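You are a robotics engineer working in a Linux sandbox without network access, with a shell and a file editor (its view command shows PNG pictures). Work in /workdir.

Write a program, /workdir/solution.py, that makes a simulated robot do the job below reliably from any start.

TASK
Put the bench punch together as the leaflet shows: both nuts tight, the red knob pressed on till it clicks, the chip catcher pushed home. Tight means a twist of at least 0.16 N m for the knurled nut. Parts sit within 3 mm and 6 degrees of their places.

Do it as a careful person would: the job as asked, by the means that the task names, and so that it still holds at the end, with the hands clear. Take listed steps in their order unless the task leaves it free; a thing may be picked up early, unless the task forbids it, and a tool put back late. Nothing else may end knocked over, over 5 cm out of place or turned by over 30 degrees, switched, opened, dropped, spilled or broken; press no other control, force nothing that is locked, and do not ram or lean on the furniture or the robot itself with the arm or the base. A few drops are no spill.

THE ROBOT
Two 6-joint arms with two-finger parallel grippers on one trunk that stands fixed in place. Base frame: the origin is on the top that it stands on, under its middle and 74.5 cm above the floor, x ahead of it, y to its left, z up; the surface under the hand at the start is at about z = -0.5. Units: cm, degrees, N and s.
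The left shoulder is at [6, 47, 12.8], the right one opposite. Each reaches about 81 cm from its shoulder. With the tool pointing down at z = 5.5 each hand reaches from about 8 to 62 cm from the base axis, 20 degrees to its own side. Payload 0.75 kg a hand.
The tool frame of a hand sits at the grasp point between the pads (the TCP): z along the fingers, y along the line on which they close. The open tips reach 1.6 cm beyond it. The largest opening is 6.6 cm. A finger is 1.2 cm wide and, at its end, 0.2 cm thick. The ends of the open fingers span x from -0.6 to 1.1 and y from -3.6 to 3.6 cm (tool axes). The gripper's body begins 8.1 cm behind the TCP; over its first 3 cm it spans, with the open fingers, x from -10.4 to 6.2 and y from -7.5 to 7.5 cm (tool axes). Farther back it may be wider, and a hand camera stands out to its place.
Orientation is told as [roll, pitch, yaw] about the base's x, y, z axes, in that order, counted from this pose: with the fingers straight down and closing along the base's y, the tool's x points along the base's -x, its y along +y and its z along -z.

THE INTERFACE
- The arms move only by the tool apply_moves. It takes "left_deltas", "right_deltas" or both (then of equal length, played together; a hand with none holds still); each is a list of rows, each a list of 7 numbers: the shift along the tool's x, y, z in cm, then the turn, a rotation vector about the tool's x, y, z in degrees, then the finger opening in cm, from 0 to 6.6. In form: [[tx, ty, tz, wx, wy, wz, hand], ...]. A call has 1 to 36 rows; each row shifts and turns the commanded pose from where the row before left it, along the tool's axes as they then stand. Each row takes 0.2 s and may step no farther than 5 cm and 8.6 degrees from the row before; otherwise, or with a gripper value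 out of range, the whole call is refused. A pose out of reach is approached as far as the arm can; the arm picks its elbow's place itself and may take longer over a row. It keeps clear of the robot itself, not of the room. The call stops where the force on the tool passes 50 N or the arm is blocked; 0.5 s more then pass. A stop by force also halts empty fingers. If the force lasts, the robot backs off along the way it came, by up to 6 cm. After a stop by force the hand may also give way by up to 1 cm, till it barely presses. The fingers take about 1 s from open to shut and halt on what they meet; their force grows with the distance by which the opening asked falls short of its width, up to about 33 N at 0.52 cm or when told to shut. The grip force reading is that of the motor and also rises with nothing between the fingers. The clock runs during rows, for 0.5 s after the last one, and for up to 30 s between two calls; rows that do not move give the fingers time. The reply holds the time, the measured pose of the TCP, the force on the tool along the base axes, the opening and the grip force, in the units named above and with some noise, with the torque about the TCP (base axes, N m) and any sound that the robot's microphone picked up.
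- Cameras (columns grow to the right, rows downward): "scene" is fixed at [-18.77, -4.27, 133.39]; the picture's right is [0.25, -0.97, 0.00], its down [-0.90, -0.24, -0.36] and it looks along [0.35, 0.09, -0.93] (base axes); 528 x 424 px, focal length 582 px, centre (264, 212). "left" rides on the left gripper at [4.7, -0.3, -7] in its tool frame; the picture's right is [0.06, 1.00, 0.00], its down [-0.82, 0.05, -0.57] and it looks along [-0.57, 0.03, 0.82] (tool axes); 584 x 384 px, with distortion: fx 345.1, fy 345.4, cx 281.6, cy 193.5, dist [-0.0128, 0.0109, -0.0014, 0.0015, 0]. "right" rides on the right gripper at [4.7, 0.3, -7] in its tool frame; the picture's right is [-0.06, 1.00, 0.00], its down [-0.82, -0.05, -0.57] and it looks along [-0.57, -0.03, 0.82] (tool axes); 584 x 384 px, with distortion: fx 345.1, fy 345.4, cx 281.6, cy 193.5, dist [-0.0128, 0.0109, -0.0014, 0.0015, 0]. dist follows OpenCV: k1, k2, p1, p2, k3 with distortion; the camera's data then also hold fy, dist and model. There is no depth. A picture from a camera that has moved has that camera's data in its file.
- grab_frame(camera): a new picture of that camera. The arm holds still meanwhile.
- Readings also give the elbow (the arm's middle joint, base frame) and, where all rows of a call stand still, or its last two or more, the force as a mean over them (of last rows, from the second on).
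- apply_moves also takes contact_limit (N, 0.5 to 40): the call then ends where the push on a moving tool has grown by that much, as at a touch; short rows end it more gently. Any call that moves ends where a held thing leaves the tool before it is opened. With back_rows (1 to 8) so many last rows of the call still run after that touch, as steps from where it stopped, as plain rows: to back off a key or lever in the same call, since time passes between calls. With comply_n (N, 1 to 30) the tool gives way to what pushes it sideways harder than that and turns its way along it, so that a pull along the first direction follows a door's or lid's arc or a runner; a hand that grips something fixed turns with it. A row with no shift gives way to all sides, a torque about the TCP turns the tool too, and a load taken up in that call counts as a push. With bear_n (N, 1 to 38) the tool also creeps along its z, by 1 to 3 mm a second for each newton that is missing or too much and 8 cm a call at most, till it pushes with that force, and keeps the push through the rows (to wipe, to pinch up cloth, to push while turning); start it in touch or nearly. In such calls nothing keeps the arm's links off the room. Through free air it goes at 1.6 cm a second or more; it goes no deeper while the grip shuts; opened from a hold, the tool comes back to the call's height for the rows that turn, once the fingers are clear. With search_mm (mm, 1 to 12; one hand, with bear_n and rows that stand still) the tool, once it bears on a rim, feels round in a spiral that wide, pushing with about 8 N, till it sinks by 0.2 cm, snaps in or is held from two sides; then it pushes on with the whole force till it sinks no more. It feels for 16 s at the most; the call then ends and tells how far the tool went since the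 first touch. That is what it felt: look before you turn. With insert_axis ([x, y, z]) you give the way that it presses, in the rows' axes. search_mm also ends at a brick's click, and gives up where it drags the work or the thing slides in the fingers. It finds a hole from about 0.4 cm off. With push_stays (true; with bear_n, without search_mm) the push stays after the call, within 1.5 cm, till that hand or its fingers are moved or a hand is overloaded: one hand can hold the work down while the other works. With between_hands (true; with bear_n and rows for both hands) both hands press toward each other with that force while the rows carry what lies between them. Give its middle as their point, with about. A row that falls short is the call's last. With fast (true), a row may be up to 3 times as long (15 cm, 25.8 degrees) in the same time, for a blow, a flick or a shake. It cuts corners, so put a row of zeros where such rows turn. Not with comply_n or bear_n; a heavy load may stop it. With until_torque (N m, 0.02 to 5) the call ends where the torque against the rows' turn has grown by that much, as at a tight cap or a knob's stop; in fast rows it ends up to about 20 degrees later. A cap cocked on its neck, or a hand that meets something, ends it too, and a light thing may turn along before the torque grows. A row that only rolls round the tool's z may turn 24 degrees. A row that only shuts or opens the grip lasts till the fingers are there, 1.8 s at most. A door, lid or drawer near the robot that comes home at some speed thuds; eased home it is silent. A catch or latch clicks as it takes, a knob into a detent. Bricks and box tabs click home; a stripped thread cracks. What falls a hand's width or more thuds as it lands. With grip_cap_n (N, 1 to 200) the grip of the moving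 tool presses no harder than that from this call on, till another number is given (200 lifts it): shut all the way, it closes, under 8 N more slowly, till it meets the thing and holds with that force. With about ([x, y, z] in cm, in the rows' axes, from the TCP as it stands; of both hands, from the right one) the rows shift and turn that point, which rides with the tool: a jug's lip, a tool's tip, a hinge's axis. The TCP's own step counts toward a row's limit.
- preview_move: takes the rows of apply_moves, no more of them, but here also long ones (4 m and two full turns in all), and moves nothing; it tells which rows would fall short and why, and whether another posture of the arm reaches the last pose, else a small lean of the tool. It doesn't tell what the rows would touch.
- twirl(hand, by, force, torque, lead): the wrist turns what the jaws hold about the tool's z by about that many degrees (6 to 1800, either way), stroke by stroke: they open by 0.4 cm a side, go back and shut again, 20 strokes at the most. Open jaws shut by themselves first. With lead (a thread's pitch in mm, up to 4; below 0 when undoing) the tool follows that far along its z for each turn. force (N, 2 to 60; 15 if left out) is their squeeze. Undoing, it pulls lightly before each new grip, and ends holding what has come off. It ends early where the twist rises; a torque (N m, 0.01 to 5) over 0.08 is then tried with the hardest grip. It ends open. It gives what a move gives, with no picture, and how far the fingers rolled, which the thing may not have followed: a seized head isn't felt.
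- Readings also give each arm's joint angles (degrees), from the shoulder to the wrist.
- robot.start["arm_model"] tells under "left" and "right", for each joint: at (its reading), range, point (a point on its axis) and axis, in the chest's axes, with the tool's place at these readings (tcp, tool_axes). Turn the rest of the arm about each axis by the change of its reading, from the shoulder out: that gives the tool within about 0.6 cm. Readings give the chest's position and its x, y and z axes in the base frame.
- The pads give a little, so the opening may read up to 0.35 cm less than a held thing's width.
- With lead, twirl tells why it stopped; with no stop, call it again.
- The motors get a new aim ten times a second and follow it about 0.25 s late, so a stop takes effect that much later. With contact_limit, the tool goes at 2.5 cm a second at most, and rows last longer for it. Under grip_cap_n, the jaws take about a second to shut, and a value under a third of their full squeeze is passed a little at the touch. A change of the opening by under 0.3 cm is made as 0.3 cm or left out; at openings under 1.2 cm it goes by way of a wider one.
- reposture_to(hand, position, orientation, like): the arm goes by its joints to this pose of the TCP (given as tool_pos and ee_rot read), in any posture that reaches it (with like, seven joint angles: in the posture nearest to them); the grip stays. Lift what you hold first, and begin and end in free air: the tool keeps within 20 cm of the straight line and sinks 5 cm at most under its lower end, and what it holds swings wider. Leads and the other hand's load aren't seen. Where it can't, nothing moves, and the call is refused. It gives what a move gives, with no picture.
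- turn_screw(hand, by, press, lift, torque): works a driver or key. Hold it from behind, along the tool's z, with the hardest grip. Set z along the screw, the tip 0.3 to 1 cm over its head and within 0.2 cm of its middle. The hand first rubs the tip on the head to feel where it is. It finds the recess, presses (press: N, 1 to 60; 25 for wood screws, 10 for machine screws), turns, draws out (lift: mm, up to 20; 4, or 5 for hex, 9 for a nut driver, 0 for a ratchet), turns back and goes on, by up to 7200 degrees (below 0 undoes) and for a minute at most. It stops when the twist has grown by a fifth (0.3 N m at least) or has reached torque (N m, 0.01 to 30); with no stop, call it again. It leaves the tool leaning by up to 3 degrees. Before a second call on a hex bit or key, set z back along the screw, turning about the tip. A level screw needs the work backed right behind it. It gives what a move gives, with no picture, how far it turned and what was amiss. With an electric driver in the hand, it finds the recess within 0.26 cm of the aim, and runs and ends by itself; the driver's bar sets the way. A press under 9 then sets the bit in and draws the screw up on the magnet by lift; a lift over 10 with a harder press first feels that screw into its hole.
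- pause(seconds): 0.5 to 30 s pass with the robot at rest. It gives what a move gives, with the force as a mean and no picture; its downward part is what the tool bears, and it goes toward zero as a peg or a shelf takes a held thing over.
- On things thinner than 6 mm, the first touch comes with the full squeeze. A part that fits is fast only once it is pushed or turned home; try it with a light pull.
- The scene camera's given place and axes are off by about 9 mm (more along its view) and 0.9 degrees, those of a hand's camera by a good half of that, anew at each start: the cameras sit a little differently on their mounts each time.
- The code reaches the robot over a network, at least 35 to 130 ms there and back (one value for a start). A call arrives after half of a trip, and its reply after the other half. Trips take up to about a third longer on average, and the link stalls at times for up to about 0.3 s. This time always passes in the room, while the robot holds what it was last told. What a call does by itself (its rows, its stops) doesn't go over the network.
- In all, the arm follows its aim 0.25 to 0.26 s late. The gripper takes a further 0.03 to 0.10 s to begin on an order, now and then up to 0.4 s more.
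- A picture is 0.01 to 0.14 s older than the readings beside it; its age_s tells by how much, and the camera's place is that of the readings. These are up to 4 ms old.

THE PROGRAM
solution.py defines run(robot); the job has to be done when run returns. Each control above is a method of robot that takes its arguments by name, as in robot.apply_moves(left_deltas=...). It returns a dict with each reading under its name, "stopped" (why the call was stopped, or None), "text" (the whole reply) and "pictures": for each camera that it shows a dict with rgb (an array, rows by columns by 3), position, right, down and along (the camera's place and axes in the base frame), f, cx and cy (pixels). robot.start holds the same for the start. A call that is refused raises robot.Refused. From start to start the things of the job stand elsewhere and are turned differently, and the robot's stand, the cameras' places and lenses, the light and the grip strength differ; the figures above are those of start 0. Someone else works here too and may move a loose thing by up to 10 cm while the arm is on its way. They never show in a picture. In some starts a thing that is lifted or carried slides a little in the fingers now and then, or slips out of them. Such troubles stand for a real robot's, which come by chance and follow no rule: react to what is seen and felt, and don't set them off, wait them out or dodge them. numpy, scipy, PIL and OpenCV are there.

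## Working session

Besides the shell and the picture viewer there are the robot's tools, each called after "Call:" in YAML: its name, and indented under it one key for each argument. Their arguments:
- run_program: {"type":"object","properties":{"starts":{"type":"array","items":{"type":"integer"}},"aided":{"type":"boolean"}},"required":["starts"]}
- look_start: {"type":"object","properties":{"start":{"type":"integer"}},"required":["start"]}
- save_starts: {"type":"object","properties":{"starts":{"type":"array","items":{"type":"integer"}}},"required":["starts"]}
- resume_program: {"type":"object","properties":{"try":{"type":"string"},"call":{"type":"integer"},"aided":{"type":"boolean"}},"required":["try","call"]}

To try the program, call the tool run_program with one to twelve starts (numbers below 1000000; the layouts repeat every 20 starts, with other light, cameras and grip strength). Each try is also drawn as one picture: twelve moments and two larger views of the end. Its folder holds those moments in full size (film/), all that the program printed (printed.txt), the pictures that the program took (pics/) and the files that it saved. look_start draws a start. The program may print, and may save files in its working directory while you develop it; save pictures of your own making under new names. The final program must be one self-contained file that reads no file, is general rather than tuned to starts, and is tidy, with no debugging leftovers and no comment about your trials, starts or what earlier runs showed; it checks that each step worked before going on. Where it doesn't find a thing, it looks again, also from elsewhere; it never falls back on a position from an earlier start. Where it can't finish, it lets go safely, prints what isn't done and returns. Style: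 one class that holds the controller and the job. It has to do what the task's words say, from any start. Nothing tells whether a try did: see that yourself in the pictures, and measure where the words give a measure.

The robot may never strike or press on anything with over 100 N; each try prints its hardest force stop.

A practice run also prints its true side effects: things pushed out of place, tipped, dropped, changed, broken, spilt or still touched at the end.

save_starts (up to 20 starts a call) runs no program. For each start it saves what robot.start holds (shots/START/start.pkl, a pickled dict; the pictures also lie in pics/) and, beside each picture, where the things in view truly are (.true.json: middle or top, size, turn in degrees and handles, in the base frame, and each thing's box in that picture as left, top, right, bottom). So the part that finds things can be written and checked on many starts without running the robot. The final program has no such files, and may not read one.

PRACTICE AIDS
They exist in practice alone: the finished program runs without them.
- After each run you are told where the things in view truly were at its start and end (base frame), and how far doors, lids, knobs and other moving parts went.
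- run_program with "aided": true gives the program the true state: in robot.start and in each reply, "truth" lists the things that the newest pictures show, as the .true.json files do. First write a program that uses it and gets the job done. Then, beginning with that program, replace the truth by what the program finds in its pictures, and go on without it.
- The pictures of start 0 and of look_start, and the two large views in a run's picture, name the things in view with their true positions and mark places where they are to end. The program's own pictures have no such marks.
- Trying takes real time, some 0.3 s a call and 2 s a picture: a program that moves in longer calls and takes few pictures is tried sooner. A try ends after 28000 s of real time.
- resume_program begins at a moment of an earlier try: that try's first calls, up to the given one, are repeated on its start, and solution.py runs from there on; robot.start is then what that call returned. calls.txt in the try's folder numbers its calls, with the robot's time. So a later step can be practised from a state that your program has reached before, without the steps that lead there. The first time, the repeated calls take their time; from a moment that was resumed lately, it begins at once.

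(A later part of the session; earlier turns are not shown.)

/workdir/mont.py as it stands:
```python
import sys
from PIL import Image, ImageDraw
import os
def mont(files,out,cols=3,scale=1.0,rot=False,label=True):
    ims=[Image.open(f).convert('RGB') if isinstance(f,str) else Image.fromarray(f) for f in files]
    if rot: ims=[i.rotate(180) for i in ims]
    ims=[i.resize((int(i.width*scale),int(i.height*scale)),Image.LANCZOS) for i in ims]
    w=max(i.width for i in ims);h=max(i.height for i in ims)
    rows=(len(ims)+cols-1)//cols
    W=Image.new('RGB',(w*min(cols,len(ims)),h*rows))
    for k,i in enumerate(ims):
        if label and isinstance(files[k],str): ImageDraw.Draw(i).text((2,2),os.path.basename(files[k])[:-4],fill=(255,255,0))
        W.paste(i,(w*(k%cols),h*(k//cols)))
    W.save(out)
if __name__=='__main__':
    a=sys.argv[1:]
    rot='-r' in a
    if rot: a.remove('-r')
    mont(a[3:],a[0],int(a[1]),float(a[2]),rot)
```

```bash
cd /workdir && cat src/g_see.py | head -230
```

```text
    # ------------------------------------------------------------------------ looking

    def look(self, hand):
        picture = self.robot.grab_frame(camera=hand.name)["pictures"][hand.name]
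        view = make_view(picture)
        view.hand, view.read = hand, inverse(hand.chain, camera_pose(picture) @ hand.told_mount)
        view.load = self.load_of(hand)
        if view.read is None:
            view.read = hand.read
        mask_fingers(view, hand.finger_mount, hand.width)
        return view

    def camera(self, view):
        """The pose of the bench in a view's camera frame."""
        if view.hand is None:
            return view.fixed
        return view.hand.mount @ inv(forward(view.hand.chain, view.read + view.hand.offsets))

    def stance(self, hand, point, lean, roll, spin):
        """An orientation of the tool at a point: leaning away from the shoulder and sideways, spun about itself."""
        return turn(EZ, heading(point - hand.chain.shoulder)) @ turn(EX, roll) @ turn(EY, 180 - lean) @ turn(EZ, spin)

    def effort(self, hand, joints):
        return np.abs(joints - self.joints(hand)).max() / 100

    def look_at(self, hand, point, distance, cost, ignore=()):
        """Take a picture of a point from the free place with the least cost(line of sight, tool pose), if any."""
        options, lens = [], inv(hand.mount)
        for angles in itertools.product((-10, 5, 20, 35, 50), (-20, 0, 20), range(-160, 161, 20)):
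            pose = self.stance(hand, point, *angles)
            pose = shift(point - apply(pose @ lens, EZ * distance)) @ pose
            joints = self.solve(hand, pose)
            if joints is not None:
                options.append((cost((pose @ lens)[:3, 2], pose) + self.effort(hand, joints), joints, pose @ lens))
        for _, joints, eye in sorted(options, key=lambda option: option[0]):
            sight_line = point + np.outer(np.arange(2.5, distance, 0.5), -eye[:3, 2])
            if (self.room_at(sight_line, ignore).min() > 0.3
                    and self.clearances(hand, [joints], hand.width, self.load_of(hand)).min() > TRAVEL_GAP
                    and self.route(hand, joints) is not None):
                self.travel(hand, joints)
                return [self.look(hand)]
        return []

    def fit(self, thing, views, pose, spread, reaches=(8, 5, 3, 2, 2), pivot=None):
        """Fit a thing to the views; spread counts along the axes of the pivot, or else along the thing's own."""
        pivot, sightings = pose if pivot is None else pivot, []
        for view in views:
            camera = self.camera(view)
            view.blockers = [(other, inv(camera @ other.pose)) for other in self.things if other.pose is not None]
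            if view.load:
                view.blockers.append((view.load[0], inv(view.hand.mount @ view.load[1])))
            sightings.append((view, thing, camera, inv(pivot) @ pose))
        found = fit_pose(pivot, sightings, spread, reaches)
        found.kind, found.pose = thing.kind, found.pose @ inv(pivot) @ pose
        found.merit = found.count * (1 - 0.4 / max(found.share, 0.01)) * thing.shape.spacing * (1 + 0.4 * (thing.kind == "spring"))
        return found

    def match(self, shape, views, poses, offsets, blur, detail=70):
        """Try each pose at all offsets; returns (score, pose at its best offset) with the best first."""
        cameras, ranking = [self.camera(view) for view in views], []
        for pose in poses:
            sums, counts = np.zeros((2, len(offsets)))
            for view, camera in zip(views, cameras):
                placed, steps = camera @ pose, offsets @ camera[:3, :3].T
                middles = apply(placed, shape.middle) + steps
                ahead = np.all(np.abs(middles[:, :2]) < middles[:, 2:] * [0.85, 0.6] + norm(shape.high - shape.middle), axis=1)
                if ahead.any():
                    points, tangents = outline(shape, apply(inv(placed), -steps[ahead].mean(0)))
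                    chosen = np.linspace(0, len(points) - 1, detail).astype(int)
                    fits, seen = match_shifts(view, apply(placed, points[chosen]), tangents[chosen] @ placed[:3, :3].T,
                                              steps[ahead], blur)
                    sums[ahead] += fits
                    counts[ahead] += seen
            scores = sums / (counts + 0.5 * detail * np.sqrt(len(views)) + 1)
            ranking.append((scores.max(), shift(offsets[scores.argmax()]) @ pose))
        return sorted(ranking, key=lambda entry: -entry[0])

    # ------------------------------------------------------------------------ calibration

    def calibrate_mount(self, hand):
        """Find where the camera really sits from the fingers in its picture."""
        fingers, view = finger_edges(hand.width), make_view(self.robot.start["pictures"][hand.name])
        told, offsets = hand.told_mount, lattice(span(1.6, 0.08), span(1.6, 0.08), span(2.4, 0.2))
        fits, _ = match_shifts(view, apply(told, fingers.shape.points[::3]),
                               fingers.shape.tangents[::3] @ told[:3, :3].T, offsets, 2.5)
        hand.mount = hand.finger_mount = fit_pose(shift(offsets[fits.argmax()]) @ told,
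                                                  [(view, fingers, np.eye(4), np.eye(4))], [0.4] * 3 + [0.3] * 3).pose

    def sight(self, thing, view, guesses, reaches=(10, 6, 4, 3, 2, 2)):
        """Note where one picture shows a fixture, as a clue to the errors of the joints' readings."""
        self.sightings = [old for old in self.sightings if old.read is not view.read or old.thing is not thing]
        found = max((self.fit(thing, [view], guess, [1.5] * 3 + [4] * 3, reaches) for guess in guesses),
                    key=lambda fit: fit.count * fit.share)
        if found.share > 0.45 and found.count > 70:
            noise = found.covariance + np.diag([0.05] * 3 + [0.15] * 3) ** 2
            self.sightings.append(Record(thing=thing, hand=view.hand, read=view.read, seen=self.camera(view) @ found.pose,
                                         whiten=inv(np.linalg.cholesky(noise))))
            if thing.pose is None:
                thing.pose = self.on_table(found.pose)

    def adjust(self):
        """Solve for the joint offsets, camera mounts, table height and fixture poses that explain all sightings."""
        fixtures = self.all_of(*FIXTURES)
        spread = np.r_[np.tile([2.0] * 6 + [0.05] * 3 + [0.3] * 3, 2), 1.0, [100.0] * 3 * len(fixtures)]
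        for tolerance in (100, 30, 10, 4, 4, 4):
            strayed = np.hstack([np.r_[hand.offsets, to_twist(inv(hand.finger_mount) @ hand.mount)] for hand in self.hands]
                                + [self.table + 0.5, np.zeros(3 * len(fixtures))])
            slopes, gaps = [np.diag(1 / spread)], [-strayed / spread]
            for sighting in self.sightings:
                hand, pose = sighting.hand, sighting.thing.pose
                *frames, tool = link_frames(hand.chain, sighting.read + hand.offsets)
                slope, arm, place = np.zeros((6, len(spread))), 12 * (hand is self.hands[1]), 25 + 3 * FIXTURES.index(sighting.thing.kind)
                for joint, (link, axis) in enumerate(zip(frames, JOINT_AXES)):
                    slope[:, arm + joint] = -adjoint(inv(pose) @ link)[:, 3 + axis]
                slope[:, arm + 6:arm + 12] = adjoint(inv(pose) @ tool)
                slope[[2, 0, 1, 5], [24, place, place + 1, place + 2]] = 1
                gap = sighting.whiten @ to_twist(inv(hand.mount @ inv(tool) @ pose) @ sighting.seen)
                sighting.error = norm(gap)
                weight = (1 + (sighting.error / tolerance) ** 2) ** -0.5
                slopes.append(weight * sighting.whiten @ slope)
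                gaps.append(weight * gap)
            step = np.linalg.lstsq(np.vstack(slopes), np.hstack(gaps), rcond=None)[0]
            for hand, change in zip(self.hands, step[:24].reshape(2, 12)):
                hand.offsets, hand.mount = hand.offsets + change[:6], hand.mount @ from_twist(change[6:])
            self.table += step[24]
            for thing, (x, y, yaw) in zip(fixtures, step[25:].reshape(-1, 3)):
                if thing.pose is not None:
                    thing.pose = thing.pose @ from_twist([x, y, step[24], 0, 0, yaw])

    def calibrate_arm(self, hand):
        """Look at the base from many sides and learn from it how far the joints are from their readings."""
        base, middle, views = self.base, np.array([28, 0, self.table]), []
        for distance, *angles in ((38, 25, 0, 150), (29, 20, 20, 100), (30, 5, 0, 40), (34, 5, -20, -20),
                                  (26, 25, 20, -80), (24, 40, -15, -150)):
            point = middle if base.pose is None else apply(base.pose, EZ * DECK_Z)
            wish = self.stance(hand, point, *np.multiply(angles, (1, -SIDES[hand.name], -SIDES[hand.name])))
            for view in self.look_at(hand, point, distance, lambda _, pose: 9 * norm((pose - wish)[:3, :3]), [base]):
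                if base.pose is None:
                    poses, reach = [shift(middle) @ turn(EZ, yaw) for yaw in range(0, 360, 5)], 16
                else:
                    poses, reach = [base.pose @ turn(EZ, yaw) for yaw in span(12, 4)], 6
                ranking = self.match(base.shape, [view], poses, lattice(span(reach, 0.5), span(reach, 0.5)), 3, 200)
                self.sight(base, view, [pose for _, pose in ranking[:reach // 2]])
                self.adjust()
                views.append(view)
        if base.pose is None:
            raise RuntimeError("the base was not found")
        for view in views:
            self.sight(base, view, [base.pose], (5, 3, 2, 2))
        self.adjust()
        log("calibrated", hand.name, hand.offsets, self.table, np.array([s.error for s in self.sightings]))  #dbg
        return views

    # ------------------------------------------------------------------------ finding things

    def floor_at(self, points):
        """The height of what lies under each point: the table, a board, the base or a flat part."""
        heights = np.full(len(points), self.table)
        for thing in self.all_of(*FIXTURES, *FLAT):
            if thing.pose is not None:
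                local = apply(inv(thing.pose), np.c_[points[:, :2], heights])[:, :2]
                for box in thing.shape.boxes:
                    inside = np.all((local > box[:2, 0]) & (local < box[:2, 1]), axis=1)
                    top = local @ thing.pose[2, :2] + thing.pose[2, 2] * box[2, 1] + thing.pose[2, 3]
                    heights = np.where(inside, np.maximum(heights, top), heights)
        return heights

    def views_of(self, point, views, most):
        """The views that show a point best: near, and with its surroundings in the picture."""
        ranking = []
        for view in views:
            local = apply(self.camera(view), point + lattice(span(1.5, 1.5), span(1.5, 1.5)))
            view.blockers = [(thing, inv(self.camera(view) @ thing.pose))
                             for thing in self.all_of("base", "leaflet") if thing.pose is not None]
            ranking.append((in_sight(view, local).mean() ** 2 / norm(local[4]), view))
        return [view for worth, view in sorted(ranking, key=lambda entry: -entry[0])[:most] if worth > 0.008]

    def warmth(self, points, views):
        """How much redder than blue the views show each point: near 1 for yellow and red, 0 for grey."""
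        sums, counts = np.zeros((2, len(points)))
        for view in views:
            local, view.blockers = apply(self.camera(view), points), []
            red, _, blue = np.float32(sample(view.rgb, project(view, local))).T
            seen = in_sight(view, local)
            sums, counts = sums + seen * (red - blue) / (red + 10), counts + seen
        return sums / np.maximum(counts, 1)

    def find_leaflet(self, views):
        """Find the leaflet that stands behind the work, so that the arms keep clear of it."""
        leaflet = self.all_of("leaflet")[0]
        poses = [turn(EZ, yaw - 90) @ turn(EX, 61) for yaw in span(30, 2)]
        offsets = lattice(np.arange(32, 66, 0.6), span(36, 0.6), [self.table + 0.4])
        best = max((self.fit(leaflet, views, pose, [0.5] * 3 + [1] * 3)
                    for _, pose in self.match(leaflet.shape, views, poses, offsets, 4, 150)[:5]), key=lambda fit: fit.merit)
        log("leaflet", best.share, best.merit, best.pose[:3, 3])  #dbg
        if best.merit > max(10, leaflet.merit):
            leaflet.pose, leaflet.merit = best.pose, best.merit

    def strange_edges(self, view, opaque):
        """For each pixel: direction and curl of the edges that no known thing explains, and whether the bench shows."""
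        camera, view.blockers = self.camera(view), []
        known = [thing for thing in self.things if thing.pose is not None]
        rows, columns = np.indices(view.free.shape)[:, 2::4, 2::4]
        rays = np.c_[columns.ravel(), rows.ravel(), np.ones(rows.size)] @ inv(view.lens).T * 90
        clear = np.uint8(apply(inv(camera), unit(rays) * 46)[:, 2] < self.table)
        for thing in [Record(kind="stand", shape=STAND, pose=np.eye(4))] + known:
            if thing.kind in ("stand", "leaflet", *opaque):
                back = inv(camera @ thing.pose)
                clear[hidden_by(thing.shape, apply(back, rays), back[:3, 3], 1.5 if thing.kind == "leaflet" else 0.35)] = 0
        free = view.free * cv2.resize(clear.reshape(rows.shape), view.free.shape[::-1])
        edges = np.float32(edge_field(view, 0)) * free[..., None]
        for thing in known:
            for pixel in visible_edges(view, thing, camera @ thing.pose)[1]:
                cv2.circle(edges, np.round(pixel).astype(int).tolist(), 5, (0, 0), -1)
        strength = norm(edges, axis=2, keepdims=True)
        spread = cv2.GaussianBlur(np.dstack([edges, strength]) * strength ** 2 / 1e4, (0, 0), 9)
        curl = spread[..., 2] - norm(spread[..., :2], axis=2)
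        return np.dstack([cv2.GaussianBlur(edges, (0, 0), 5) * 12, (curl - np.median(curl)) * free, free])

    def overviews(self, views, heights, opaque=SOLID):
        """The strange edges of all views merged as if seen from far above, once for each height over the table."""
        downward = frame(np.c_[-EY, -EX, -EZ], [30, 0, 1000 + self.table])
        lens, totals = np.array([[4000, 0, 240], [0, 4000, 128], [0, 0, 1.0]]), np.zeros((len(heights), 256, 480, 4))
        for view in views:
            edges, link = self.strange_edges(view, opaque), self.camera(view) @ downward
            edges[..., :2] = edges[..., :2] @ turn(EZ, 2 * heading([link[0, 0] + link[1, 1], link[1, 0] - link[0, 1]]))[:2, :2]
            for total, height in zip(totals, heights):
                warp = view.lens @ (link[:3, :3] @ inv(lens) * (1000 - height) + np.outer(link[:3, 3], EZ))
                total += cv2.warpPerspective(edges, warp, (480, 256), flags=cv2.WARP_INVERSE_MAP)
```

```bash
cd /workdir && cat src/g_see.py | tail -n +231
```

```text
        rows, columns = np.indices((256, 480)).reshape(2, -1)
        points = apply(downward, np.c_[columns, rows, np.ones(len(rows))] @ inv(lens).T * 1000)
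        return [Record(hand=None, fixed=inv(downward), lens=lens, points=points,
                       fields={1: np.int16(np.dstack([2 * mean[..., :2] * (mean[..., 3:] > 0), np.ones((256, 480))]))},
                       density=cv2.GaussianBlur(mean[..., 2], (0, 0), 1.5).ravel())
                for mean in totals / (totals[..., 3:] + 0.7)]

    def settle_flat(self, thing, views, pose):
        """The best fit of a board or a flat part near a pose; a part may lean on something."""
        free, views = thing.kind in FLAT, self.views_of(pose[:3, 3], views, 6)
        offsets = lattice(span(2.4, 0.3), span(1.2, 0.3), span(1.2 * free, 0.3)) @ pose[:3, :3].T
        poses = [pose @ about(thing.shape.middle, turn(EX, roll) @ turn(EY, pitch))
                 for roll in span(30 * free, 10) for pitch in span(4 * free, 4)]
        return max((self.fit(thing, views, pose, [1] * 3 + [0.2 + 6 * free] * 2 + [4])
                    for _, pose in self.match(thing.shape, views, poses, offsets, 3, 100)[:3]), key=lambda fit: fit.merit)

    def find_flat(self, thing, views):
        """Search the views for a board or a flat part, anywhere and turned any way."""
        thing.pose, top, ranking, fits = None, np.median(thing.shape.boxes[:1 + 3 * (thing.kind == "catcher"), 2, 1]), [], []
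        lifts = np.array([0.0] if thing.kind in BOARDS else [0, 0.8, 1.7])
        turns = [turn(EZ, yaw) for yaw in range(0, 180 if thing.kind in ("bar", "guide") else 360, 3)]
        offsets = lattice(np.arange(8, 58, 0.7), span(56, 0.7), [self.table])
        if thing.kind in FLAT:
            offsets = offsets[(self.warmth(offsets + 2 * EZ, views) > 0.4) == (thing.kind == "bar")]
        for lift, overview in zip(lifts, self.overviews(views, lifts + top)):
            ranking += self.match(thing.shape, [overview], turns, offsets + lift * EZ, 1, 80)
        while ranking and len(fits) < 6:
            _, pose = max(ranking, key=lambda entry: entry[0])
            ranking = [entry for entry in ranking if norm((entry[1] - pose)[:2] * [10, 0, 0, 1]) > 1.5]
            fits.append(self.settle_flat(thing, views, pose))
            fits[-1].merit *= fits[-1].pose[2, 3] > self.table - 0.4
        best = max(fits, key=lambda fit: fit.merit)
        log("flat", thing.kind, best.share, np.array([f.merit for f in fits]), best.pose[:3, 3])  #dbg
        if best.merit > 10:
            thing.pose = best.pose

    def identify(self, views, spot):
        """The best fit of any round part, lying in any way, to what the views show at a spot."""
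        views, fits = self.views_of(spot, views, 4), []
        if not views:
            return None
        floors = np.unique(np.round(self.floor_at(spot + lattice(span(1.6, 0.8), span(1.6, 0.8))), 1))[:3]
        blur = 2 if norm(apply(self.camera(views[0]), spot)) > 20 else 3
        for kind, rests in RESTS.items():
            part, steps = make_thing(kind), span(1.6, 0.2) * (1.5 if kind == "knob" else 1)
            offsets = lattice(spot[0] + steps, spot[1] + steps, floors)
            poses = [resting(part.shape, turn(EZ, 360 * i / count) @ turn(EY, tilt)) for tilt, count in rests for i in range(count)]
            for _, pose in self.match(part.shape, views, poses, offsets, blur, 48)[:4]:
                fits.append(self.fit(part, views, pose, [0.5] * 3 + [10, 10, 0.01], (6, 4, 3, 2, 2)))
        fits.sort(key=lambda fit: -fit.merit)
        dbg.fits = fits  #dbg
        return fits[0]

    def gather(self, views, opaque=SOLID):
        """Add to the known things the round parts that the views show where edges curl for no known reason."""
        tried = [np.zeros(3)]
        for _ in range(4):
            overviews = self.overviews(views, (0.8, 1.8, 3.0) if opaque is SOLID else (1.8, 4.0, 6.5), opaque)
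            points, density = overviews[0].points, np.max([overview.density for overview in overviews], axis=0)
            density *= (points[:, 0] > 1) & (cdist(points, tried).min(1) > 1.3)
            for _ in range(7):
                if density.max() < 1.2 or sum(part.merit > SURE for part in self.all_of(*ROUND)) >= ROUND_PARTS:
                    return
                tried.append(points[density.argmax()])
                found = self.identify(views, np.r_[tried[-1][:2], self.floor_at(tried[-1][None]) + 1])
                log("spot", density.max(), tried[-1][:2], found and (found.kind, round(found.merit), round(float(found.share), 2)))  #dbg
                density *= norm(points - tried[-1], axis=1) > 3.2
                if found and found.merit > SURE / 2:
                    self.note(make_thing(found.kind, found.pose, found.merit))

    def note(self, part):
        """Keep a newly seen round part in mind; of two that would fill the same room, the surer one stays."""
        core = 0.8 * part.shape.points + 0.2 * part.shape.middle
        rivals = [other for other in self.all_of(*ROUND) if other.pose is not None and other is not part
                  and distance_to(other.shape, apply(inv(other.pose) @ part.pose, core)).min() < 0]
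        if all(rival.merit < part.merit for rival in rivals):
            self.forget(part, *rivals)
            self.things.append(part)

    def forget(self, *parts):
        self.things = [thing for thing in self.things if not any(thing is part for part in parts)]

    def survey(self, hand, places, facing=0):
        """Pictures from above of the places (x, y), if need be with the camera facing a given way along x."""
        self.park(self.other(hand))
        hand.opening = OPEN
        return [view for x, y in places for view in self.look_at(
            hand, np.array([x, y, self.table]), 29, lambda sight, _: 6 * abs(sight[2] + 0.9) - 4 * facing * sight[0])]

    def learn_bench(self):
        """Calibrate both arms and find out where everything lies."""
        views = []
        for hand in self.hands:
            self.calibrate_mount(hand)
        for hand in self.hands:
            self.park(self.other(hand))
            self.find_leaflet(self.calibrate_arm(hand))
            views += self.survey(hand, SURVEY * [1, SIDES[hand.name]])
        for view in views:
            self.sight(self.base, view, [self.base.pose])
        self.adjust()
        for kind in ("parts board", "bar", "catcher", "bar board", "guide"):
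            self.find_flat(self.all_of(kind)[0], views)
        for reaches in ((10, 6, 4, 3, 2, 2), (4, 3, 2)):
            for board in self.lying(*BOARDS):
                board.pose = self.on_table(board.pose)
                for view in views:
                    self.sight(board, view, [board.pose], reaches)
            self.adjust()
        for part in self.lying(*FLAT):
            part.pose = self.fit(part, self.views_of(part.pose[:3, 3], views, 5), part.pose, [0.5] * 3 + [3] * 3).pose
        log("bench", self.hands[0].offsets, self.hands[1].offsets, self.table, self.base.pose[:2, 3], heading(self.base.pose[:, 0]))  #dbg
        self.sightings = []
        self.gather(views)

    def lying(self, *kinds):
        """The things of these kinds that lie loose at a known place."""
        return [thing for thing in self.all_of(*kinds) if thing.pose is not None and thing.step is None]

    def on_table(self, pose):
        return shift(pose[:2, 3], self.table) @ turn(EZ, heading(pose[:3, 0]))

    def nearer_hand(self, point):
        return min(self.hands, key=lambda hand: norm(hand.chain.shoulder - point) + 0.5 * norm(self.tool(hand)[:3, 3] - point))

    def close_view(self, hand, part, views):
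        """One more picture of a part from near by, from a side that the views do not show yet."""
        sights = [inv(self.camera(view))[:3, 2] for view in views]
        self.park(self.other(hand))
        hand.opening = OPEN
        return self.look_at(hand, middle_of(part), 24 if part.kind in FLAT else 15, lambda sight, _: (
            3 * abs(sight[2] + 0.75) + 5 * sum(max(0, sight @ other - 0.7) for other in sights)), [part])

    def inspect(self, part):
        """Look at a loose part until it is plain what it is and how it lies; False if it is not there."""
        spot, pose, kind, views, found = middle_of(part), part.pose, part.kind, [], None
        for count in range(1, 5):
            views += self.close_view(self.nearer_hand(spot), part, views)
            if count > 1:
                part.pose = None
                if kind in FLAT:
                    turned = [pose @ about(1.135 * EY, turn(EZ, 180))] * (kind == "catcher")
                    found = max((self.settle_flat(part, views, guess) for guess in [pose] + turned), key=lambda fit: fit.merit)
                else:
                    found = self.identify(views, spot)
                part.pose = pose
                if found and (found.merit > 11 or found.merit < count):
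                    break
        log("inspect", kind, len(views), *((found.kind, found.share, found.merit, "tilt", angle_between(found.pose[:3, 2], EZ), found.pose[:3, 3], (found.pose - pose)[:3, 3]) if found else ()))  #dbg
        if not found or found.merit < 7:
            self.lose(part, spot)
            return False
        part.kind, part.shape, part.pose, part.merit = found.kind, SHAPES[found.kind], found.pose, SURE + 2 * found.merit
        if kind in ROUND:
            self.note(part)
        return part.kind == kind

    def lose(self, part, spot):
        self.last_seen[part.kind], part.pose, part.step = spot, None, None
        if part.kind in ROUND:
            self.forget(part)

    def search(self, kind):
        """Look for a missing part: among the doubtful things, around where it was last seen, then everywhere."""
        for part in self.lying(*ROUND):
            if kind in ROUND and part.merit <= SURE and not self.lying(kind):
                self.inspect(part)
        for facing in (0, 1, -1):
            if self.lying(kind):
                return
            if facing:
                views = [view for hand in self.hands for view in self.survey(hand, WIDE_SURVEY * [1, SIDES[hand.name]], facing)]
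            elif kind in self.last_seen:
                spot = self.last_seen.pop(kind)
                views = self.survey(self.nearer_hand(spot), spot[:2] + [(0, 0), (-7, -7), (-7, 7), (7, 7), (7, -7)])
            else:
                continue
            if kind in FLAT:
                self.find_flat(self.all_of(kind)[0], views)
            for opaque in (SOLID, ROUND):
                if kind in ROUND and not self.lying(kind):
                    self.gather(views, opaque)
                    for part in self.lying(*ROUND):
                        if part.merit <= SURE and not self.lying(kind):
                            self.inspect(part)
        if not self.lying(kind):
            raise LookupError("no %s was found" % kind)

    def track_base(self, views, reach=1.5):
        """Follow the base, which slides easily; returns its pose as these views show it."""
        base, steps = self.base, span(reach, 0.08 + reach / 40)
        poses = [base.pose @ turn(EZ, yaw) for yaw in span(4 * reach, 1.5 + reach / 6)]
        guesses = [pose for _, pose in self.match(base.shape, views, poses, lattice(steps, steps), 3, 400)[:2]]
        stayed, *moved = [self.fit(base, views, guess, [0.15, 0.15, 0.06, 0.3, 0.3, 0.5]) for guess in [base.pose] + guesses]
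        found = max(moved + [stayed], key=lambda fit: fit.merit + (3 + 0.15 * abs(fit.merit)) * (fit is stayed))
        log("  base", found.share, found.count, found is stayed, to_twist(inv(base.pose) @ found.pose))  #dbg
        if found.share < 0.4:
            raise RuntimeError("the base is not where it was")
        base.pose = self.on_table(found.pose)
        for thing in self.things:
            if thing.step is not None:
                thing.pose = base.pose @ thing.seat
        return found.pose
```

```bash
cd /workdir && cat src/h_hand.py src/i_job.py
```

```text
    # ------------------------------------------------------------------------ planning grips

    def grips_for(self, part):
        """The ways in which either hand can hold a part, with what it costs to move it and to fit it so."""
        pitches = {*span(140 if part.kind in ROUND else 40, 10), *span(7.5 * (part.kind == "nut"), 2.5)}
        for hand, (point, width, spins), pitch in itertools.product(self.hands, HOLDS[part.kind], sorted(pitches)):
            twirls = part.kind == "nut" and abs(pitch) <= 10
            spheres = gripper_spheres(width + LEEWAY, inv(hand.mount)[:3, 3])
            usual = point == HOLDS[part.kind][0][0]
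            handling = REGRIP / 2 + 0.6 * (not usual) + norm(hand.chain.shoulder - part.pose[:3, 3]) / 200
            fitting = twirls * (pitch / 2) ** 2 if usual and (twirls or part.kind != "nut") else np.inf
            for spin in spins:
                pose = shift(PADS * [not twirls, 1, 1]) @ turn(EY, 180 + pitch) @ turn(EZ, spin) @ inv(shift(point))
                if (distance_to(part.shape, apply(inv(pose), spheres[:, :3])) - spheres[:, 3]).min() > 0.2:
                    yield Record(hand=hand, pose=pose, width=width, handling=handling, fitting=fitting)

    def posture_cost(self, hand, tool):
        joints = self.solve(hand, tool) if tool[2, 2] < -0.58 else None
        if joints is None:
            return np.inf
        return (0.1 + (angle_between(tool[:3, 2], -EZ) / 40) ** 2 + 3 * tool[2, 1] ** 2 + 0.3 * (joints[5] / 170) ** 2
                + sum(np.abs(joints - old).max() < 12 for old in hand.tried))

    def hold_cost(self, part, grip, tool, away):
        """How cramped it is to hold a part with the tool at a pose and to shift it by away; infinite if impossible."""
        hand = grip.hand
        path = [self.solve(hand, pose) for pose in (tool, tool @ shift(0, 0, -1.5), tool @ shift(0, 0, -3),
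                                                    shift(away / 2) @ tool, shift(away) @ tool)]
        if any(joints is None for joints in path):
            return np.inf
        room = np.minimum(self.clearances(hand, path, grip.width + LEEWAY, ignore=[part]).min(0),
                          self.clearances(hand, path[:1], grip.width, ignore=[part])[0])
        wanted = 0.4 + 0.07 * (1.5 - gripper_spheres(grip.width, inv(hand.mount)[:3, 3])[:, 2])
        margin = min((room[:len(wanted)] / wanted).min(), room[len(wanted):].min() / 2, 1)
        stretch = max(0, 50 - min(joints[2] for joints in path)) / 20
        return np.inf if margin < 0 else 4 * (1 - margin) ** 2 + stretch ** 2

    def free_places(self, part):
        """Poses on bare spots of the table where a part can be set down, to be taken anew or by the other hand."""
        grid = lattice(np.arange(9, 44, 2), span(34, 2), [self.table])
        attitudes = [turn(EZ, yaw) @ turn(EY, 90 * (part.kind in ROUND)) for yaw in range(0, 360, 30)]
        for attitude in attitudes + [np.eye(4)] * (part.kind != "pin"):
            rest = resting(part.shape, attitude)
            points = apply(rest, part.shape.points[::len(part.shape.points) // 24])
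            room = self.room_at((grid[:, None] + points).reshape(-1, 3), [part]).reshape(len(grid), -1).min(1)
            for y in (-22, -6, 6, 22):
                worth = np.minimum(room, 5) - 0.3 * norm(grid[:, :2] - [15, y], axis=1) - 100 * (room < 1.6)
                yield shift(grid[worth.argmax()]) @ rest

    def plan(self, part, step):
        """The first move of the easiest series that takes a part to its step's place or, with no step, to a bare spot.

        Poses of the part and grips are the nodes of a graph. Its links are first priced by posture alone, and are
        checked for room only when they lie on the best way.
        """
        grips, links = list(self.grips_for(part)), {}
        poses = [part.pose, *self.free_places(part)] + ([self.base.pose @ step.seat] if step else [])
        for (i, pose), (j, grip) in itertools.product(enumerate(poses), enumerate(grips, len(poses))):
            final = bool(step) and pose is poses[-1]
            extra, away = (grip.fitting, pose[:3, :3] @ step.entry + 1.8 * EZ) if final else (grip.handling, LIFT)
            options = [Record(cost=extra + self.posture_cost(grip.hand, tool), tool=tool, grip=grip, away=away, final=final,
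                              checked=False) for tool in pose @ SYMMETRIES[part.kind] @ inv(grip.pose) if tool[2, 2] < -0.58]
            if options:
                links[i, j] = sorted(options, key=lambda option: option.cost)
        costs = np.full((len(poses) + len(grips),) * 2, np.inf)
        for link, options in links.items():
            costs[link] = options[0].cost
        while True:
            totals, before = dijkstra(costs, directed=False, indices=0, return_predecessors=True)
            nodes = [len(poses) - 1 if step else 1 + totals[1:len(poses)].argmin()]
            if np.isinf(totals[nodes[0]]):
                return None
            while nodes[0]:
                nodes.insert(0, before[nodes[0]])
            way = [(min(pair), max(pair)) for pair in zip(nodes, nodes[1:])]
            link = next((link for link in way[-1:] + way if not links[link][0].checked), None)
            if link is None:
                take, put = links[way[0]][0], links[way[1]][0]
                log("plan", part.kind, totals[nodes[-1]] - REGRIP / 2, *["%s%d:%.1f" % (links[l][0].grip.hand.name[0], angle_between(links[l][0].tool[:3, 2], -EZ), links[l][0].cost) for l in way], put.tool[:2, 3])  #dbg
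                return Record(cost=totals[nodes[-1]], grip=take.grip, tool=take.tool, goal=put.tool @ put.grip.pose, final=put.final)
            option = links[link][0]
            option.cost, option.checked = option.cost + self.hold_cost(part, option.grip, option.tool, option.away), True
            links[link].sort(key=lambda option: option.cost)
            costs[link] = links[link][0].cost

    # ------------------------------------------------------------------------ handling

    def pick(self, part, move):
        hand, tool = move.grip.hand, move.tool
        self.park(self.other(hand))
        hand.tried.append(self.reach(hand, tool))
        hand.girth, hand.opening = move.grip.width, move.grip.width + LEEWAY
        self.travel(hand, self.reach(hand, tool @ shift(0, 0, -3)))
        found = self.fit(part, [self.look(hand)], part.pose, [0.2, 0.2, 0.02, 0.2, 0.2, 1 if part.kind in FLAT else 0.1],
                         (10, 6, 4, 2, 2), tool @ shift(PADS))
        log("  before grip", found.share, found.count, to_twist(inv(tool) @ found.pose @ inv(part.pose) @ tool))  #dbg
        if found.share < 0.3:
            raise RuntimeError("the %s is no longer where it was seen" % part.kind)
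        self.sneak(hand, found.pose @ inv(part.pose) @ tool, -1.5 * tool[:3, 2])
        self.set_opening(hand, 0)
        log("  gripped", part.kind, hand.width, hand.girth)  #dbg
        hand.held, hand.grip, part.pose = part, inv(self.tool(hand)) @ found.pose @ inv(part.pose) @ tool @ move.grip.pose, None
        if not self.has_hold(hand):
            self.let_go(hand)
            raise RuntimeError("the fingers missed the %s" % part.kind)
        self.glide(hand, shift(LIFT) @ self.tool(hand), 0.4)
        self.check_grip(hand, self.look(hand))

    def has_hold(self, hand):
        return -0.5 < hand.width - hand.girth < 0.2

    def check_grip(self, hand, view):
        """See how the part sits between the fingers."""
        part, tool = hand.held, inv(self.camera(view)) @ hand.mount
        if not self.has_hold(hand):
            raise RuntimeError("the %s has slipped" % part.kind)
        poses = [tool @ about(PADS, turn(EY, pitch)) @ hand.grip for pitch in span(24, 4)]
        offsets = lattice(span(0.8, 0.08), span(0.16, 0.08), span(0.4, 0.1)) @ tool[:3, :3].T
        guesses = [tool @ hand.grip] + [pose for _, pose in self.match(part.shape, [view], poses, offsets, 3, 150)[:2]]
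        stayed, *slid = [self.fit(part, [view], guess, [0.2, 0.1, 0.1, 1.5, 5, 1], (10, 6, 4, 2, 2), tool @ shift(PADS))
                         for guess in guesses]
        found = max(slid + [stayed], key=lambda fit: fit.count * fit.share * (1.2 if fit is stayed else 1))
        log("  in hand", part.kind, found.share, found.count, found is stayed, to_twist(inv(tool @ shift(PADS)) @ found.pose @ inv(hand.grip) @ shift(PADS)))  #dbg
        if found.share > 0.3:
            hand.grip = inv(tool) @ found.pose

    def let_go(self, hand):
        part, hand.held = hand.held, None
        part.pose = self.tool(hand) @ hand.grip
        self.set_opening(hand, hand.girth + LEEWAY)
        self.glide(hand, self.tool(hand) @ shift(0, 0, -3), 0.5)

    def carry(self, hand, pose):
        self.travel(hand, self.reach(hand, pose @ inv(hand.grip)))

    def put_down(self, hand, pose):
        self.carry(hand, shift(0, 0, 2.5) @ pose)
        self.check_grip(hand, self.look(hand))
        self.glide(hand, shift(0, 0, 0.6) @ pose @ inv(hand.grip), 0.4)
        self.glide(hand, shift(0, 0, -0.15) @ pose @ inv(hand.grip), 0.1, touching=True)
        self.let_go(hand)

    def set_aside(self, part):
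        move = self.inspect(part) and self.plan(part, None)
        if move:
            self.pick(part, move)
            self.put_down(move.grip.hand, move.goal)
        return bool(move)

    def fetch(self, step):
        """Get a part into a hand that can fit it, setting it down and taking it anew if need be: (hand, its seat)."""
        part = None
        for _ in range(10):
            if part is None:
                self.search(step.kind)
                part = min(self.lying(step.kind), key=lambda loose: (
                    norm(middle_of(loose) - self.base.pose[:3, 3]) / 10 - loose.pose[2, 2] + 5 * (loose.merit <= SURE)))
            if not self.inspect(part):
                part = None
                continue
            move = self.plan(part, step)
            if move is None:
                neighbours = [other for other in self.lying(*ROUND, *FLAT) if other is not part]
                neighbours.sort(key=lambda other: distance_to(other.shape, apply(inv(other.pose), [middle_of(part)]))[0])
                if not any(self.set_aside(other) for other in neighbours[:2]):
                    break
                continue
            self.pick(part, move)
            if move.final:
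                return move.grip.hand, inv(self.base.pose) @ move.goal
            self.put_down(move.grip.hand, move.goal)
        raise RuntimeError("no way was found to hold the %s" % step.kind)

    # ------------------------------------------------------------------------ fitting parts

    def gauge(self, hand, seat):
        """Look at the held part and the base together; returns the part's place as this arm finds it here."""
        view = self.look(hand)
        self.check_grip(hand, view)
        view.load = self.load_of(hand)
        return self.track_base([view]) @ seat

    def gaps(self, hand, place):
        """Where the spots that have to fit are, seen from where they belong."""
        spots = np.outer(PAIR, EX) * POST_X * (hand.held.kind in ("guide", "bar"))
        return apply(inv(place) @ self.tool(hand) @ hand.grip, spots) - spots

    def lower(self, hand, place, height, pace=0.08):
        """Take the held part straight down to a height over its place, or until something stops it."""
        drop = self.gaps(hand, place)[:, 2].mean() - height
        self.glide(hand, shift(-drop * place[:3, 2]) @ self.tool(hand), pace, touching=True)

    def mate(self, hand, seat, entry, depth):
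        """Offer the held part up to its hole or post, a little differently each time, until it sinks in by depth."""
        kind = hand.held.kind
        self.carry(hand, self.base.pose @ seat @ shift(0, 0, entry + (3.6 if kind == "pin" else 1.8)))
        place = self.gauge(hand, seat)
        if kind == "pin":
            self.sneak(hand, place @ shift(0, 0, entry + 2.3) @ inv(hand.grip), 0.6 * EZ)
            self.lower(hand, place, entry + 1.2)
        for attempt in range(12):
            aside = turn(EZ, 137 * attempt)[:3, 0] * 0.03 * np.sqrt(attempt)
            self.sneak(hand, place @ shift(aside + (entry + 0.4) * EZ) @ inv(hand.grip), (0.6 if kind == "pin" else 1.0) * EZ)
            log("  hover", attempt, self.gaps(hand, place) - entry * EZ)  #dbg
            self.lower(hand, place, entry - depth - 0.45)
            log("  down", self.gaps(hand, place) - entry * EZ)  #dbg
            if attempt % 2 and kind in ROUND and self.gaps(hand, place)[0, 2] > entry - depth:
                self.send(hand, [hand.aim] * 3, True, bear_n=5, search_mm=3, insert_axis=(-self.tool(hand)[2, :3]).tolist())
            place = self.gauge(hand, seat)
            log("  seen", self.gaps(hand, place) - entry * EZ, dbg.truth(self, kind))  #dbg
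            if self.gaps(hand, place)[:, 2].max() < entry - depth:
                return place
            self.glide(hand, shift(0, 0, 0.9) @ self.tool(hand), 0.3)
        raise RuntimeError("the %s would not go in" % kind)

    def insert(self, hand, seat, entry):
        """Start a part in its hole or on its posts and slide it down."""
        place = self.mate(hand, seat, entry, min(0.55, entry / 2))
        for _ in range(14):
            height = self.gaps(hand, place)[:, 2].mean()
            if height > 0.2:
                self.glide(hand, place @ shift(0, 0, max(height - 1.4, -0.1)) @ inv(hand.grip), 0.2, touching=True)
                log("  slide", self.gaps(hand, place))  #dbg
            if height < 1.3:
                break

    def set_spring(self, hand, seat, entry):
        self.carry(hand, self.base.pose @ seat @ shift(0, 0, entry + 1.8))
        place = self.gauge(hand, seat)
        for _ in range(3):
            self.sneak(hand, place @ shift(0, 0, entry + 0.35) @ inv(hand.grip), EZ)
            if norm(self.gaps(hand, place)[0, :2]) < 0.07:
                break
        self.lower(hand, place, -0.15)
        log("  down", self.gaps(hand, place)[0])  #dbg

    def screw_on(self, hand, seat, entry):
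        place = self.mate(hand, seat, entry, -0.3)
        for _ in range(4):
            self.take_readings(self.robot.twirl(hand=hand.name, by=360 if _ == 0 else 1800, lead=1.25, torque=0.3))
            self.look(hand)  #dbg
            log("  twirled", self.gaps(hand, place)[0], hand.aim - hand.read, hand.width, dbg.truth(self, "nut"))  #dbg
            if self.reply["stopped"]:
                break
        hand.aim = hand.read + hand.sag

    def bear(self, hand, force):
        """Push with the fingertips by a force (N, base axes), by aiming the soft joints beyond where they are."""
        joints = self.joints(hand)
        wrench = np.r_[force, np.cross(self.tool(hand)[:3, :3] @ PADS, force)] / 100
        lag = wrench @ jacobian(hand.chain, joints) / STIFFNESS
        aim = hand.read + hand.sag + lag + np.clip(lag, -FRICTION_LAG, FRICTION_LAG)
        self.send(hand, [*np.linspace(hand.aim, aim, 6)[1:], aim], touching=True)
        log("  bear", force, np.array(self.reply[hand.name + "_wrist_force"]), (self.tool(hand) - forward(hand.chain, joints))[:3, 3])  #dbg
        return self.reply["text"]

    def press_on(self, hand, seat, entry):
        self.mate(hand, seat, entry, 0.35)
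        clicked = any("snap" in self.bear(hand, -force * EZ) for force in (12, 22, 30, 36))
        self.bear(hand, 0 * EZ)

    def slide_in(self, hand, seat, entry):
        self.carry(hand, self.base.pose @ seat @ shift(0, -entry - 1.5, 1.8))
        place = self.gauge(hand, seat)
        self.sneak(hand, place @ shift(0, -entry - 0.7, 0.4) @ inv(hand.grip), EZ)
        self.lower(hand, place, -0.1)
        for y in (-6, -5, -3, -1, 0, 0.7, 1.4):
            self.glide(hand, place @ shift(0, y, 0) @ inv(hand.grip), 0.2, touching=True)
            place = self.gauge(hand, seat)
            log("  slid", y, self.gaps(hand, place)[0], np.array(self.reply[hand.name + "_wrist_force"]), dbg.truth(self, "catcher"))  #dbg

    # ------------------------------------------------------------------------ the job

    def confirm(self, hand, part, seat):
        """Look whether a part that was let go sits at its place."""
        part.pose, views = self.base.pose @ seat, []
        for _ in range(3):
            views += self.close_view(hand, part, views)
            place = self.track_base(views) @ seat
            found = self.fit(part, views, place, [0.2] * 3 + [5, 5, 2 if part.kind in FLAT else 0.01])
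            off = norm(apply(found.pose - place, part.shape.middle))
            log("confirm", part.kind, found.share, found.count, off, to_twist(inv(place) @ found.pose), dbg.truth(self, part.kind))  #dbg
            if len(views) > 1 and found.share > 0.45 and off < 0.3 and angle_between(found.pose[:3, 2], place[:3, 2]) < 6:
                return True
        return False

    def do_step(self, number):
        step = STEPS[number]
        hand, seat = self.fetch(step)
        part = hand.held
        ways = {"spring": self.set_spring, "nut": self.screw_on, "knob": self.press_on, "catcher": self.slide_in}
        ways.get(step.kind, self.insert)(hand, seat, norm(step.entry))
        self.let_go(hand)
        if not self.confirm(hand, part, seat):
            raise RuntimeError("the %s does not sit right" % step.kind)
        part.step, part.seat = number, seat
        log("DONE", number, step.kind)  #dbg

    def recover(self):
        """Get the hands empty and clear, and make sure of the base."""
        for hand in self.hands:
            part = hand.held
            if part and hand.width < hand.girth / 3:
                hand.held = None
                self.lose(part, self.tool(hand)[:3, 3])
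            if self.clearances(hand, [self.joints(hand)], hand.width, self.load_of(hand)).min() < 1:
                self.glide(hand, shift(LIFT) @ self.tool(hand), 0.4)
            if hand.held:
                grip = Record(hand=hand, width=hand.girth)
                tools = [tool for pose in self.free_places(part) for tool in pose @ SYMMETRIES[part.kind] @ inv(hand.grip)]
                tools = sorted(tools, key=lambda tool: self.posture_cost(hand, tool))[:60]
                self.put_down(hand, min(tools, key=lambda tool: self.hold_cost(part, grip, tool, LIFT)) @ hand.grip)
        hand = self.nearer_hand(self.base.pose[:3, 3])
        self.track_base(self.survey(hand, [self.base.pose[:2, 3]]), 12)

    def open_steps(self):
        return [number for number in range(len(STEPS)) if all(thing.step != number for thing in self.things)]

    def work(self):
        failures = [0] * len(STEPS)
        while self.open_steps() and max(failures) < 4:
            number = self.open_steps()[0]
            try:
                if failures[number]:
                    self.recover()
                self.do_step(number)
            except (RuntimeError, self.robot.Refused) as trouble:
                log("TROUBLE", number, trouble)  #dbg
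                failures[number] += 1

    def assemble(self):
        self.learn_bench()
        self.work()
        for hand in self.hands:
            self.park(hand)
```

```bash
cd /workdir && cat dev/dbg.py dev/v.py dev/pics.py dev/x_full.py
```

```text
import os,pickle,time,numpy as np,cv2
cv2.setNumThreads(1)
_S={'A':None,'n':0}
def fmt(a):
    if isinstance(a,(float,np.floating)): return '%.2f'%a
    if isinstance(a,np.ndarray): return '['+' '.join('%.2f'%x for x in a.ravel())+']'
    return str(a)
def log(*a):
    A=_S['A'];t=A.reply['time'] if A else 0
    line='%4d %5.0f %4.0f '%(_S['n'],t,time.process_time())+' '.join(fmt(x) for x in a)
    if _S.get('echo'): print(line)
    else: open('log.txt','a').write(line+'\n')
def state(A):
    ix=lambda t:None if t is None else [o is t for o in A.things].index(True)
    return dict(table=A.table,things=[{k:v for k,v in vars(t).items() if k not in('shape','views')} for t in A.things],
        hands=[{**{k:v for k,v in vars(h).items() if k not in('held',)},'held':ix(h.held)} for h in A.hands])
def restore(A,s):
    A.table=s['table']
    mk=type(A).__init__.__globals__['make_thing'];A.things=[mk(d['kind']) for d in s['things']];A.base=A.all_of('base')[0]
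    for t,d in zip(A.things,s['things']): vars(t).update(d)
    for h,d in zip(A.hands,s['hands']):
        vars(h).update(d);h.held=None if d['held'] is None else A.things[d['held']]
def keep(A,hand,picture): pass
class Spy:
    """records every call with the controller's state before it"""
    def __init__(s,robot,first=None):
        s.r=robot;s.start=robot.start;s.Refused=robot.Refused;s.truth={}
        s.f=open('calls.pkl','wb');pickle.dump(dict(n=0,name='start',reply=robot.start,first=first),s.f);s.last=robot.start.get('truth')
    def __getattr__(s,name):
        def call(**kw):
            st=pickle.dumps(state(_S['A'])) if _S['A'] else None
            r=getattr(s.r,name)(**kw);_S['n']+=1
            if r.get('truth'): s.last=r['truth']
            q=dict(r);q['pictures']={c:{k:v for k,v in p.items() if k!='rgb'} for c,p in (r.get('pictures') or {}).items()}
            pickle.dump(dict(n=_S['n'],name=name,kw=kw,reply=q,state=st),s.f);s.f.flush()
            extra=[l for l in r['text'].split('\n') if l.strip() and not l.startswith(('left_','right_','chest','time')) and 'joints allow' not in l]
            if name!='grab_frame' and (extra or r['stopped']): log('  >>',name,r['stopped'],' / '.join(extra)[:400])
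            return r
        return call
def calls(d):
    o=[]
    with open(d+'/calls.pkl','rb') as f:
        while True:
            try:o.append(pickle.load(f))
            except Exception:return o
KIND={'bench punch base':'base','chip catcher':'catcher','guide block':'guide','press bar':'bar','die bush':'bush','punch spring':'spring','cutter pin':'pin','knurled nut':'nut','palm knob':'knob','punch parts board':'parts board','punch bar board':'bar board','punch leaflet':'leaflet'}
def resume(robot,cls,run,n):
    """controller as it stood after call n of an earlier run"""
    C=calls('/workdir/runs/'+run);now=robot.start
    first=C[0].get('first') or C[0]['reply']
    spy=Spy(robot,first);spy.start=first;A=cls(spy)
    c=([c for c in C if c['n']==n+1] or C[-1:])[0];restore(A,pickle.loads(c['state']))
    A.take_readings([c for c in C if c['n']<=n and 'left_tool_pos' in c['reply']][-1]['reply']);_S['A']=A;_S['n']=n
    return A
def truth(A,kind):
    L=getattr(A.robot,'last',None) or [];b=[t for t in L if KIND[t['name']]=='base']
    if not b: return ''
    a=np.radians(b[0]['yaw']);R=np.array([[np.cos(a),np.sin(a),0],[-np.sin(a),np.cos(a),0],[0,0,1]]);o=np.r_[b[0]['centre'][:2],b[0]['foot_top_z'][0]]
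    R=A.base.pose[:3,:3].T
    P=[(R@(t['centre']-o),t['tilt']) for t in L if KIND[t['name']]==kind]
    return 'TRUE '+' '.join(fmt(p)+'t%d'%t for p,t in P if abs(p[0])<14 and abs(p[1])<12)+' base '+fmt(o-A.base.pose[:3,3])
import sys,pickle,glob; sys.path.insert(0,'/workdir'); sys.path.insert(0,'/workdir/dev')
import numpy as np, cv2
from mont import mont
from lib0 import *
np.set_printoptions(precision=3,suppress=True,linewidth=170)
def load(n,k=0):
    return pickle.load(open(sorted(glob.glob(f'/workdir/runs/{n:03d}_*/data.pkl'))[k],'rb'))
def show(ims,cols=3,scale=1.0,rot=True,out='/workdir/tmp/a.png',gamma=0.7,labels=None):
    o=[]
    for k,i in enumerate(ims):
        i=(255*(np.asarray(i)/255.)**gamma).astype(np.uint8)
        if rot: i=np.ascontiguousarray(i[::-1,::-1])
        if labels is not None: cv2.putText(i,str(labels[k]),(2,14),0,0.5,(255,255,0),1)
        o.append(i)
    mont(o,out,cols,scale)
def src():
    import build
    t=build.text(True);open('/workdir/tmp/built.py','w').write(t);g={}
    exec(compile(t,'/workdir/tmp/built.py','exec'),g)
    return {k:v for k,v in g.items() if not k.startswith('__')}
def draw(view,pix,box=None,zoom=2,colors=((255,0,0),(0,255,0),(0,255,255),(255,0,255),(255,255,0))):
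    im=np.clip(view.rgb,0,255).astype(np.uint8)
    if box is not None:
        x0,y0,w,h=[int(b) for b in box]
        im=cv2.copyMakeBorder(im,1000,1000,1000,1000,cv2.BORDER_CONSTANT)[y0+1000:y0+1000+h,x0+1000:x0+1000+w]
    else: x0=y0=0
    im=cv2.resize(im,None,fx=zoom,fy=zoom,interpolation=cv2.INTER_CUBIC)
    for k,P in enumerate(pix):
        for u,v in P:
            u=int(round((u-x0+.5)*zoom-.5));v=int(round((v-y0+.5)*zoom-.5))
            if 0<=u<im.shape[1] and 0<=v<im.shape[0]: im[v:v+1+(zoom>=2),u:u+1+(zoom>=2)]=colors[k%len(colors)]
    return im
class Still:
    Refused=ValueError
    def __init__(s,start): s.start=start
def at(run,n,G):
    """controller as it stood before call n"""
    import dbg
    C=dbg.calls('/workdir/runs/'+run);first=C[0].get('first') or C[0]['reply']
    A=G['PunchAssembler'](Still(first));c=[c for c in C if c['n']==n][0];dbg.restore(A,pickle.loads(c['state']));dbg._S['echo']=True
    return A,c,C
def replay(run,G,upto=None):
    """controller (state at the end or before call upto) and all hand views of a run; view.n = call number"""
    import dbg,os
    C=dbg.calls('/workdir/runs/'+run);first=C[0].get('first') or C[0]['reply']
    A=G['PunchAssembler'](Still(first));dbg._S['echo']=True
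    c=[c for c in C if c.get('state') and (upto is None or c['n']<=upto)][-1];dbg.restore(A,pickle.loads(c['state']))
    files=[f for f in sorted(glob.glob(f'/workdir/runs/{run}/pics/*.png'),key=lambda f:int(os.path.basename(f).split('_')[0])) if not os.path.basename(f).startswith('000_')]
    grabs=[c for c in C if c['name']=='grab_frame'];files=files[len(files)-len(grabs):] if C[0].get('first') else files
    class V(dict):
        def __missing__(s,n):
            c,f=s.idx[n];cam=c['kw']['camera'];p=dict(c['reply']['pictures'][cam]);p['rgb']=cv2.imread(f)[:,:,::-1]
            v=G['make_view'](p);v.n=n;v.file=f;v.picture=p;v.hand=None;v.load=None;v.fixed=np.linalg.inv(G['camera_pose'](p))
            if cam!='scene':
                st=pickle.loads(c['state'])['hands'][cam=='right'];h=A.hands[cam=='right']
                v.hand,v.read,v.width=h,G['inverse'](h.chain,G['camera_pose'](p)@h.told_mount),st['width']
                v.load=None if st['held'] is None else (A.things[st['held']],st['grip'])
                G['mask_fingers'](v,h.finger_mount,st['width'])
            s[n]=v;return v
    views=V();views.idx={c['n']:(c,f) for c,f in zip(grabs,files)}
    return A,views,C
def closeups(run):
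    """[(kind, seed point, [call numbers of views])] and the survey's call numbers"""
    import dbg
    C=dbg.calls('/workdir/runs/'+run);g=[c['n'] for c in C if c['name']=='grab_frame' and c['kw']['camera']!='scene']
    sc=[c['n'] for c in C if c['name']=='grab_frame' and c['kw']['camera']=='scene'][-1];out=[]
    for l in open(f'/workdir/runs/{run}/log.txt'):
        w=l.replace('[','').replace(']','').split()
        if len(w)>6 and w[3]=='VIEW' and int(w[5]): out.append((w[4],np.array(w[6:9],float),[n for n in g if n<=int(w[0])][-int(w[5]):]))
    return out,[n for n in g if n<sc],sc
def crop(A,G,v,p,pix=(),size=5.5,out=200):
    q=G['apply'](A.camera(v),p);c=G['project'](v,q);w=int(size*345/q[2]);return cv2.resize(draw(v,pix,(c[0]-w/2,c[1]-w/2,w,w),out/w),(out,out),interpolation=cv2.INTER_NEAREST)
"""pics.py run n n n ... : hand pictures at or just before these calls"""
from v import *
G=src();ims=[];lab=[];run=None
for a in sys.argv[1:]:
    if '_' in a: run=a;A,V,C=replay(run,G);continue
    n=max(k for k in V.idx if k<=int(a));ims.append(V[n].rgb);lab.append(run[-2:]+':%d'%n)
show(ims,3,.8,labels=lab)
import traceback
def run(robot):
    robot=dbg.Spy(robot);A=PunchAssembler(robot);dbg._S['A']=A
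    try: A.assemble()
    except Exception: log(traceback.format_exc());print('EXC')
```

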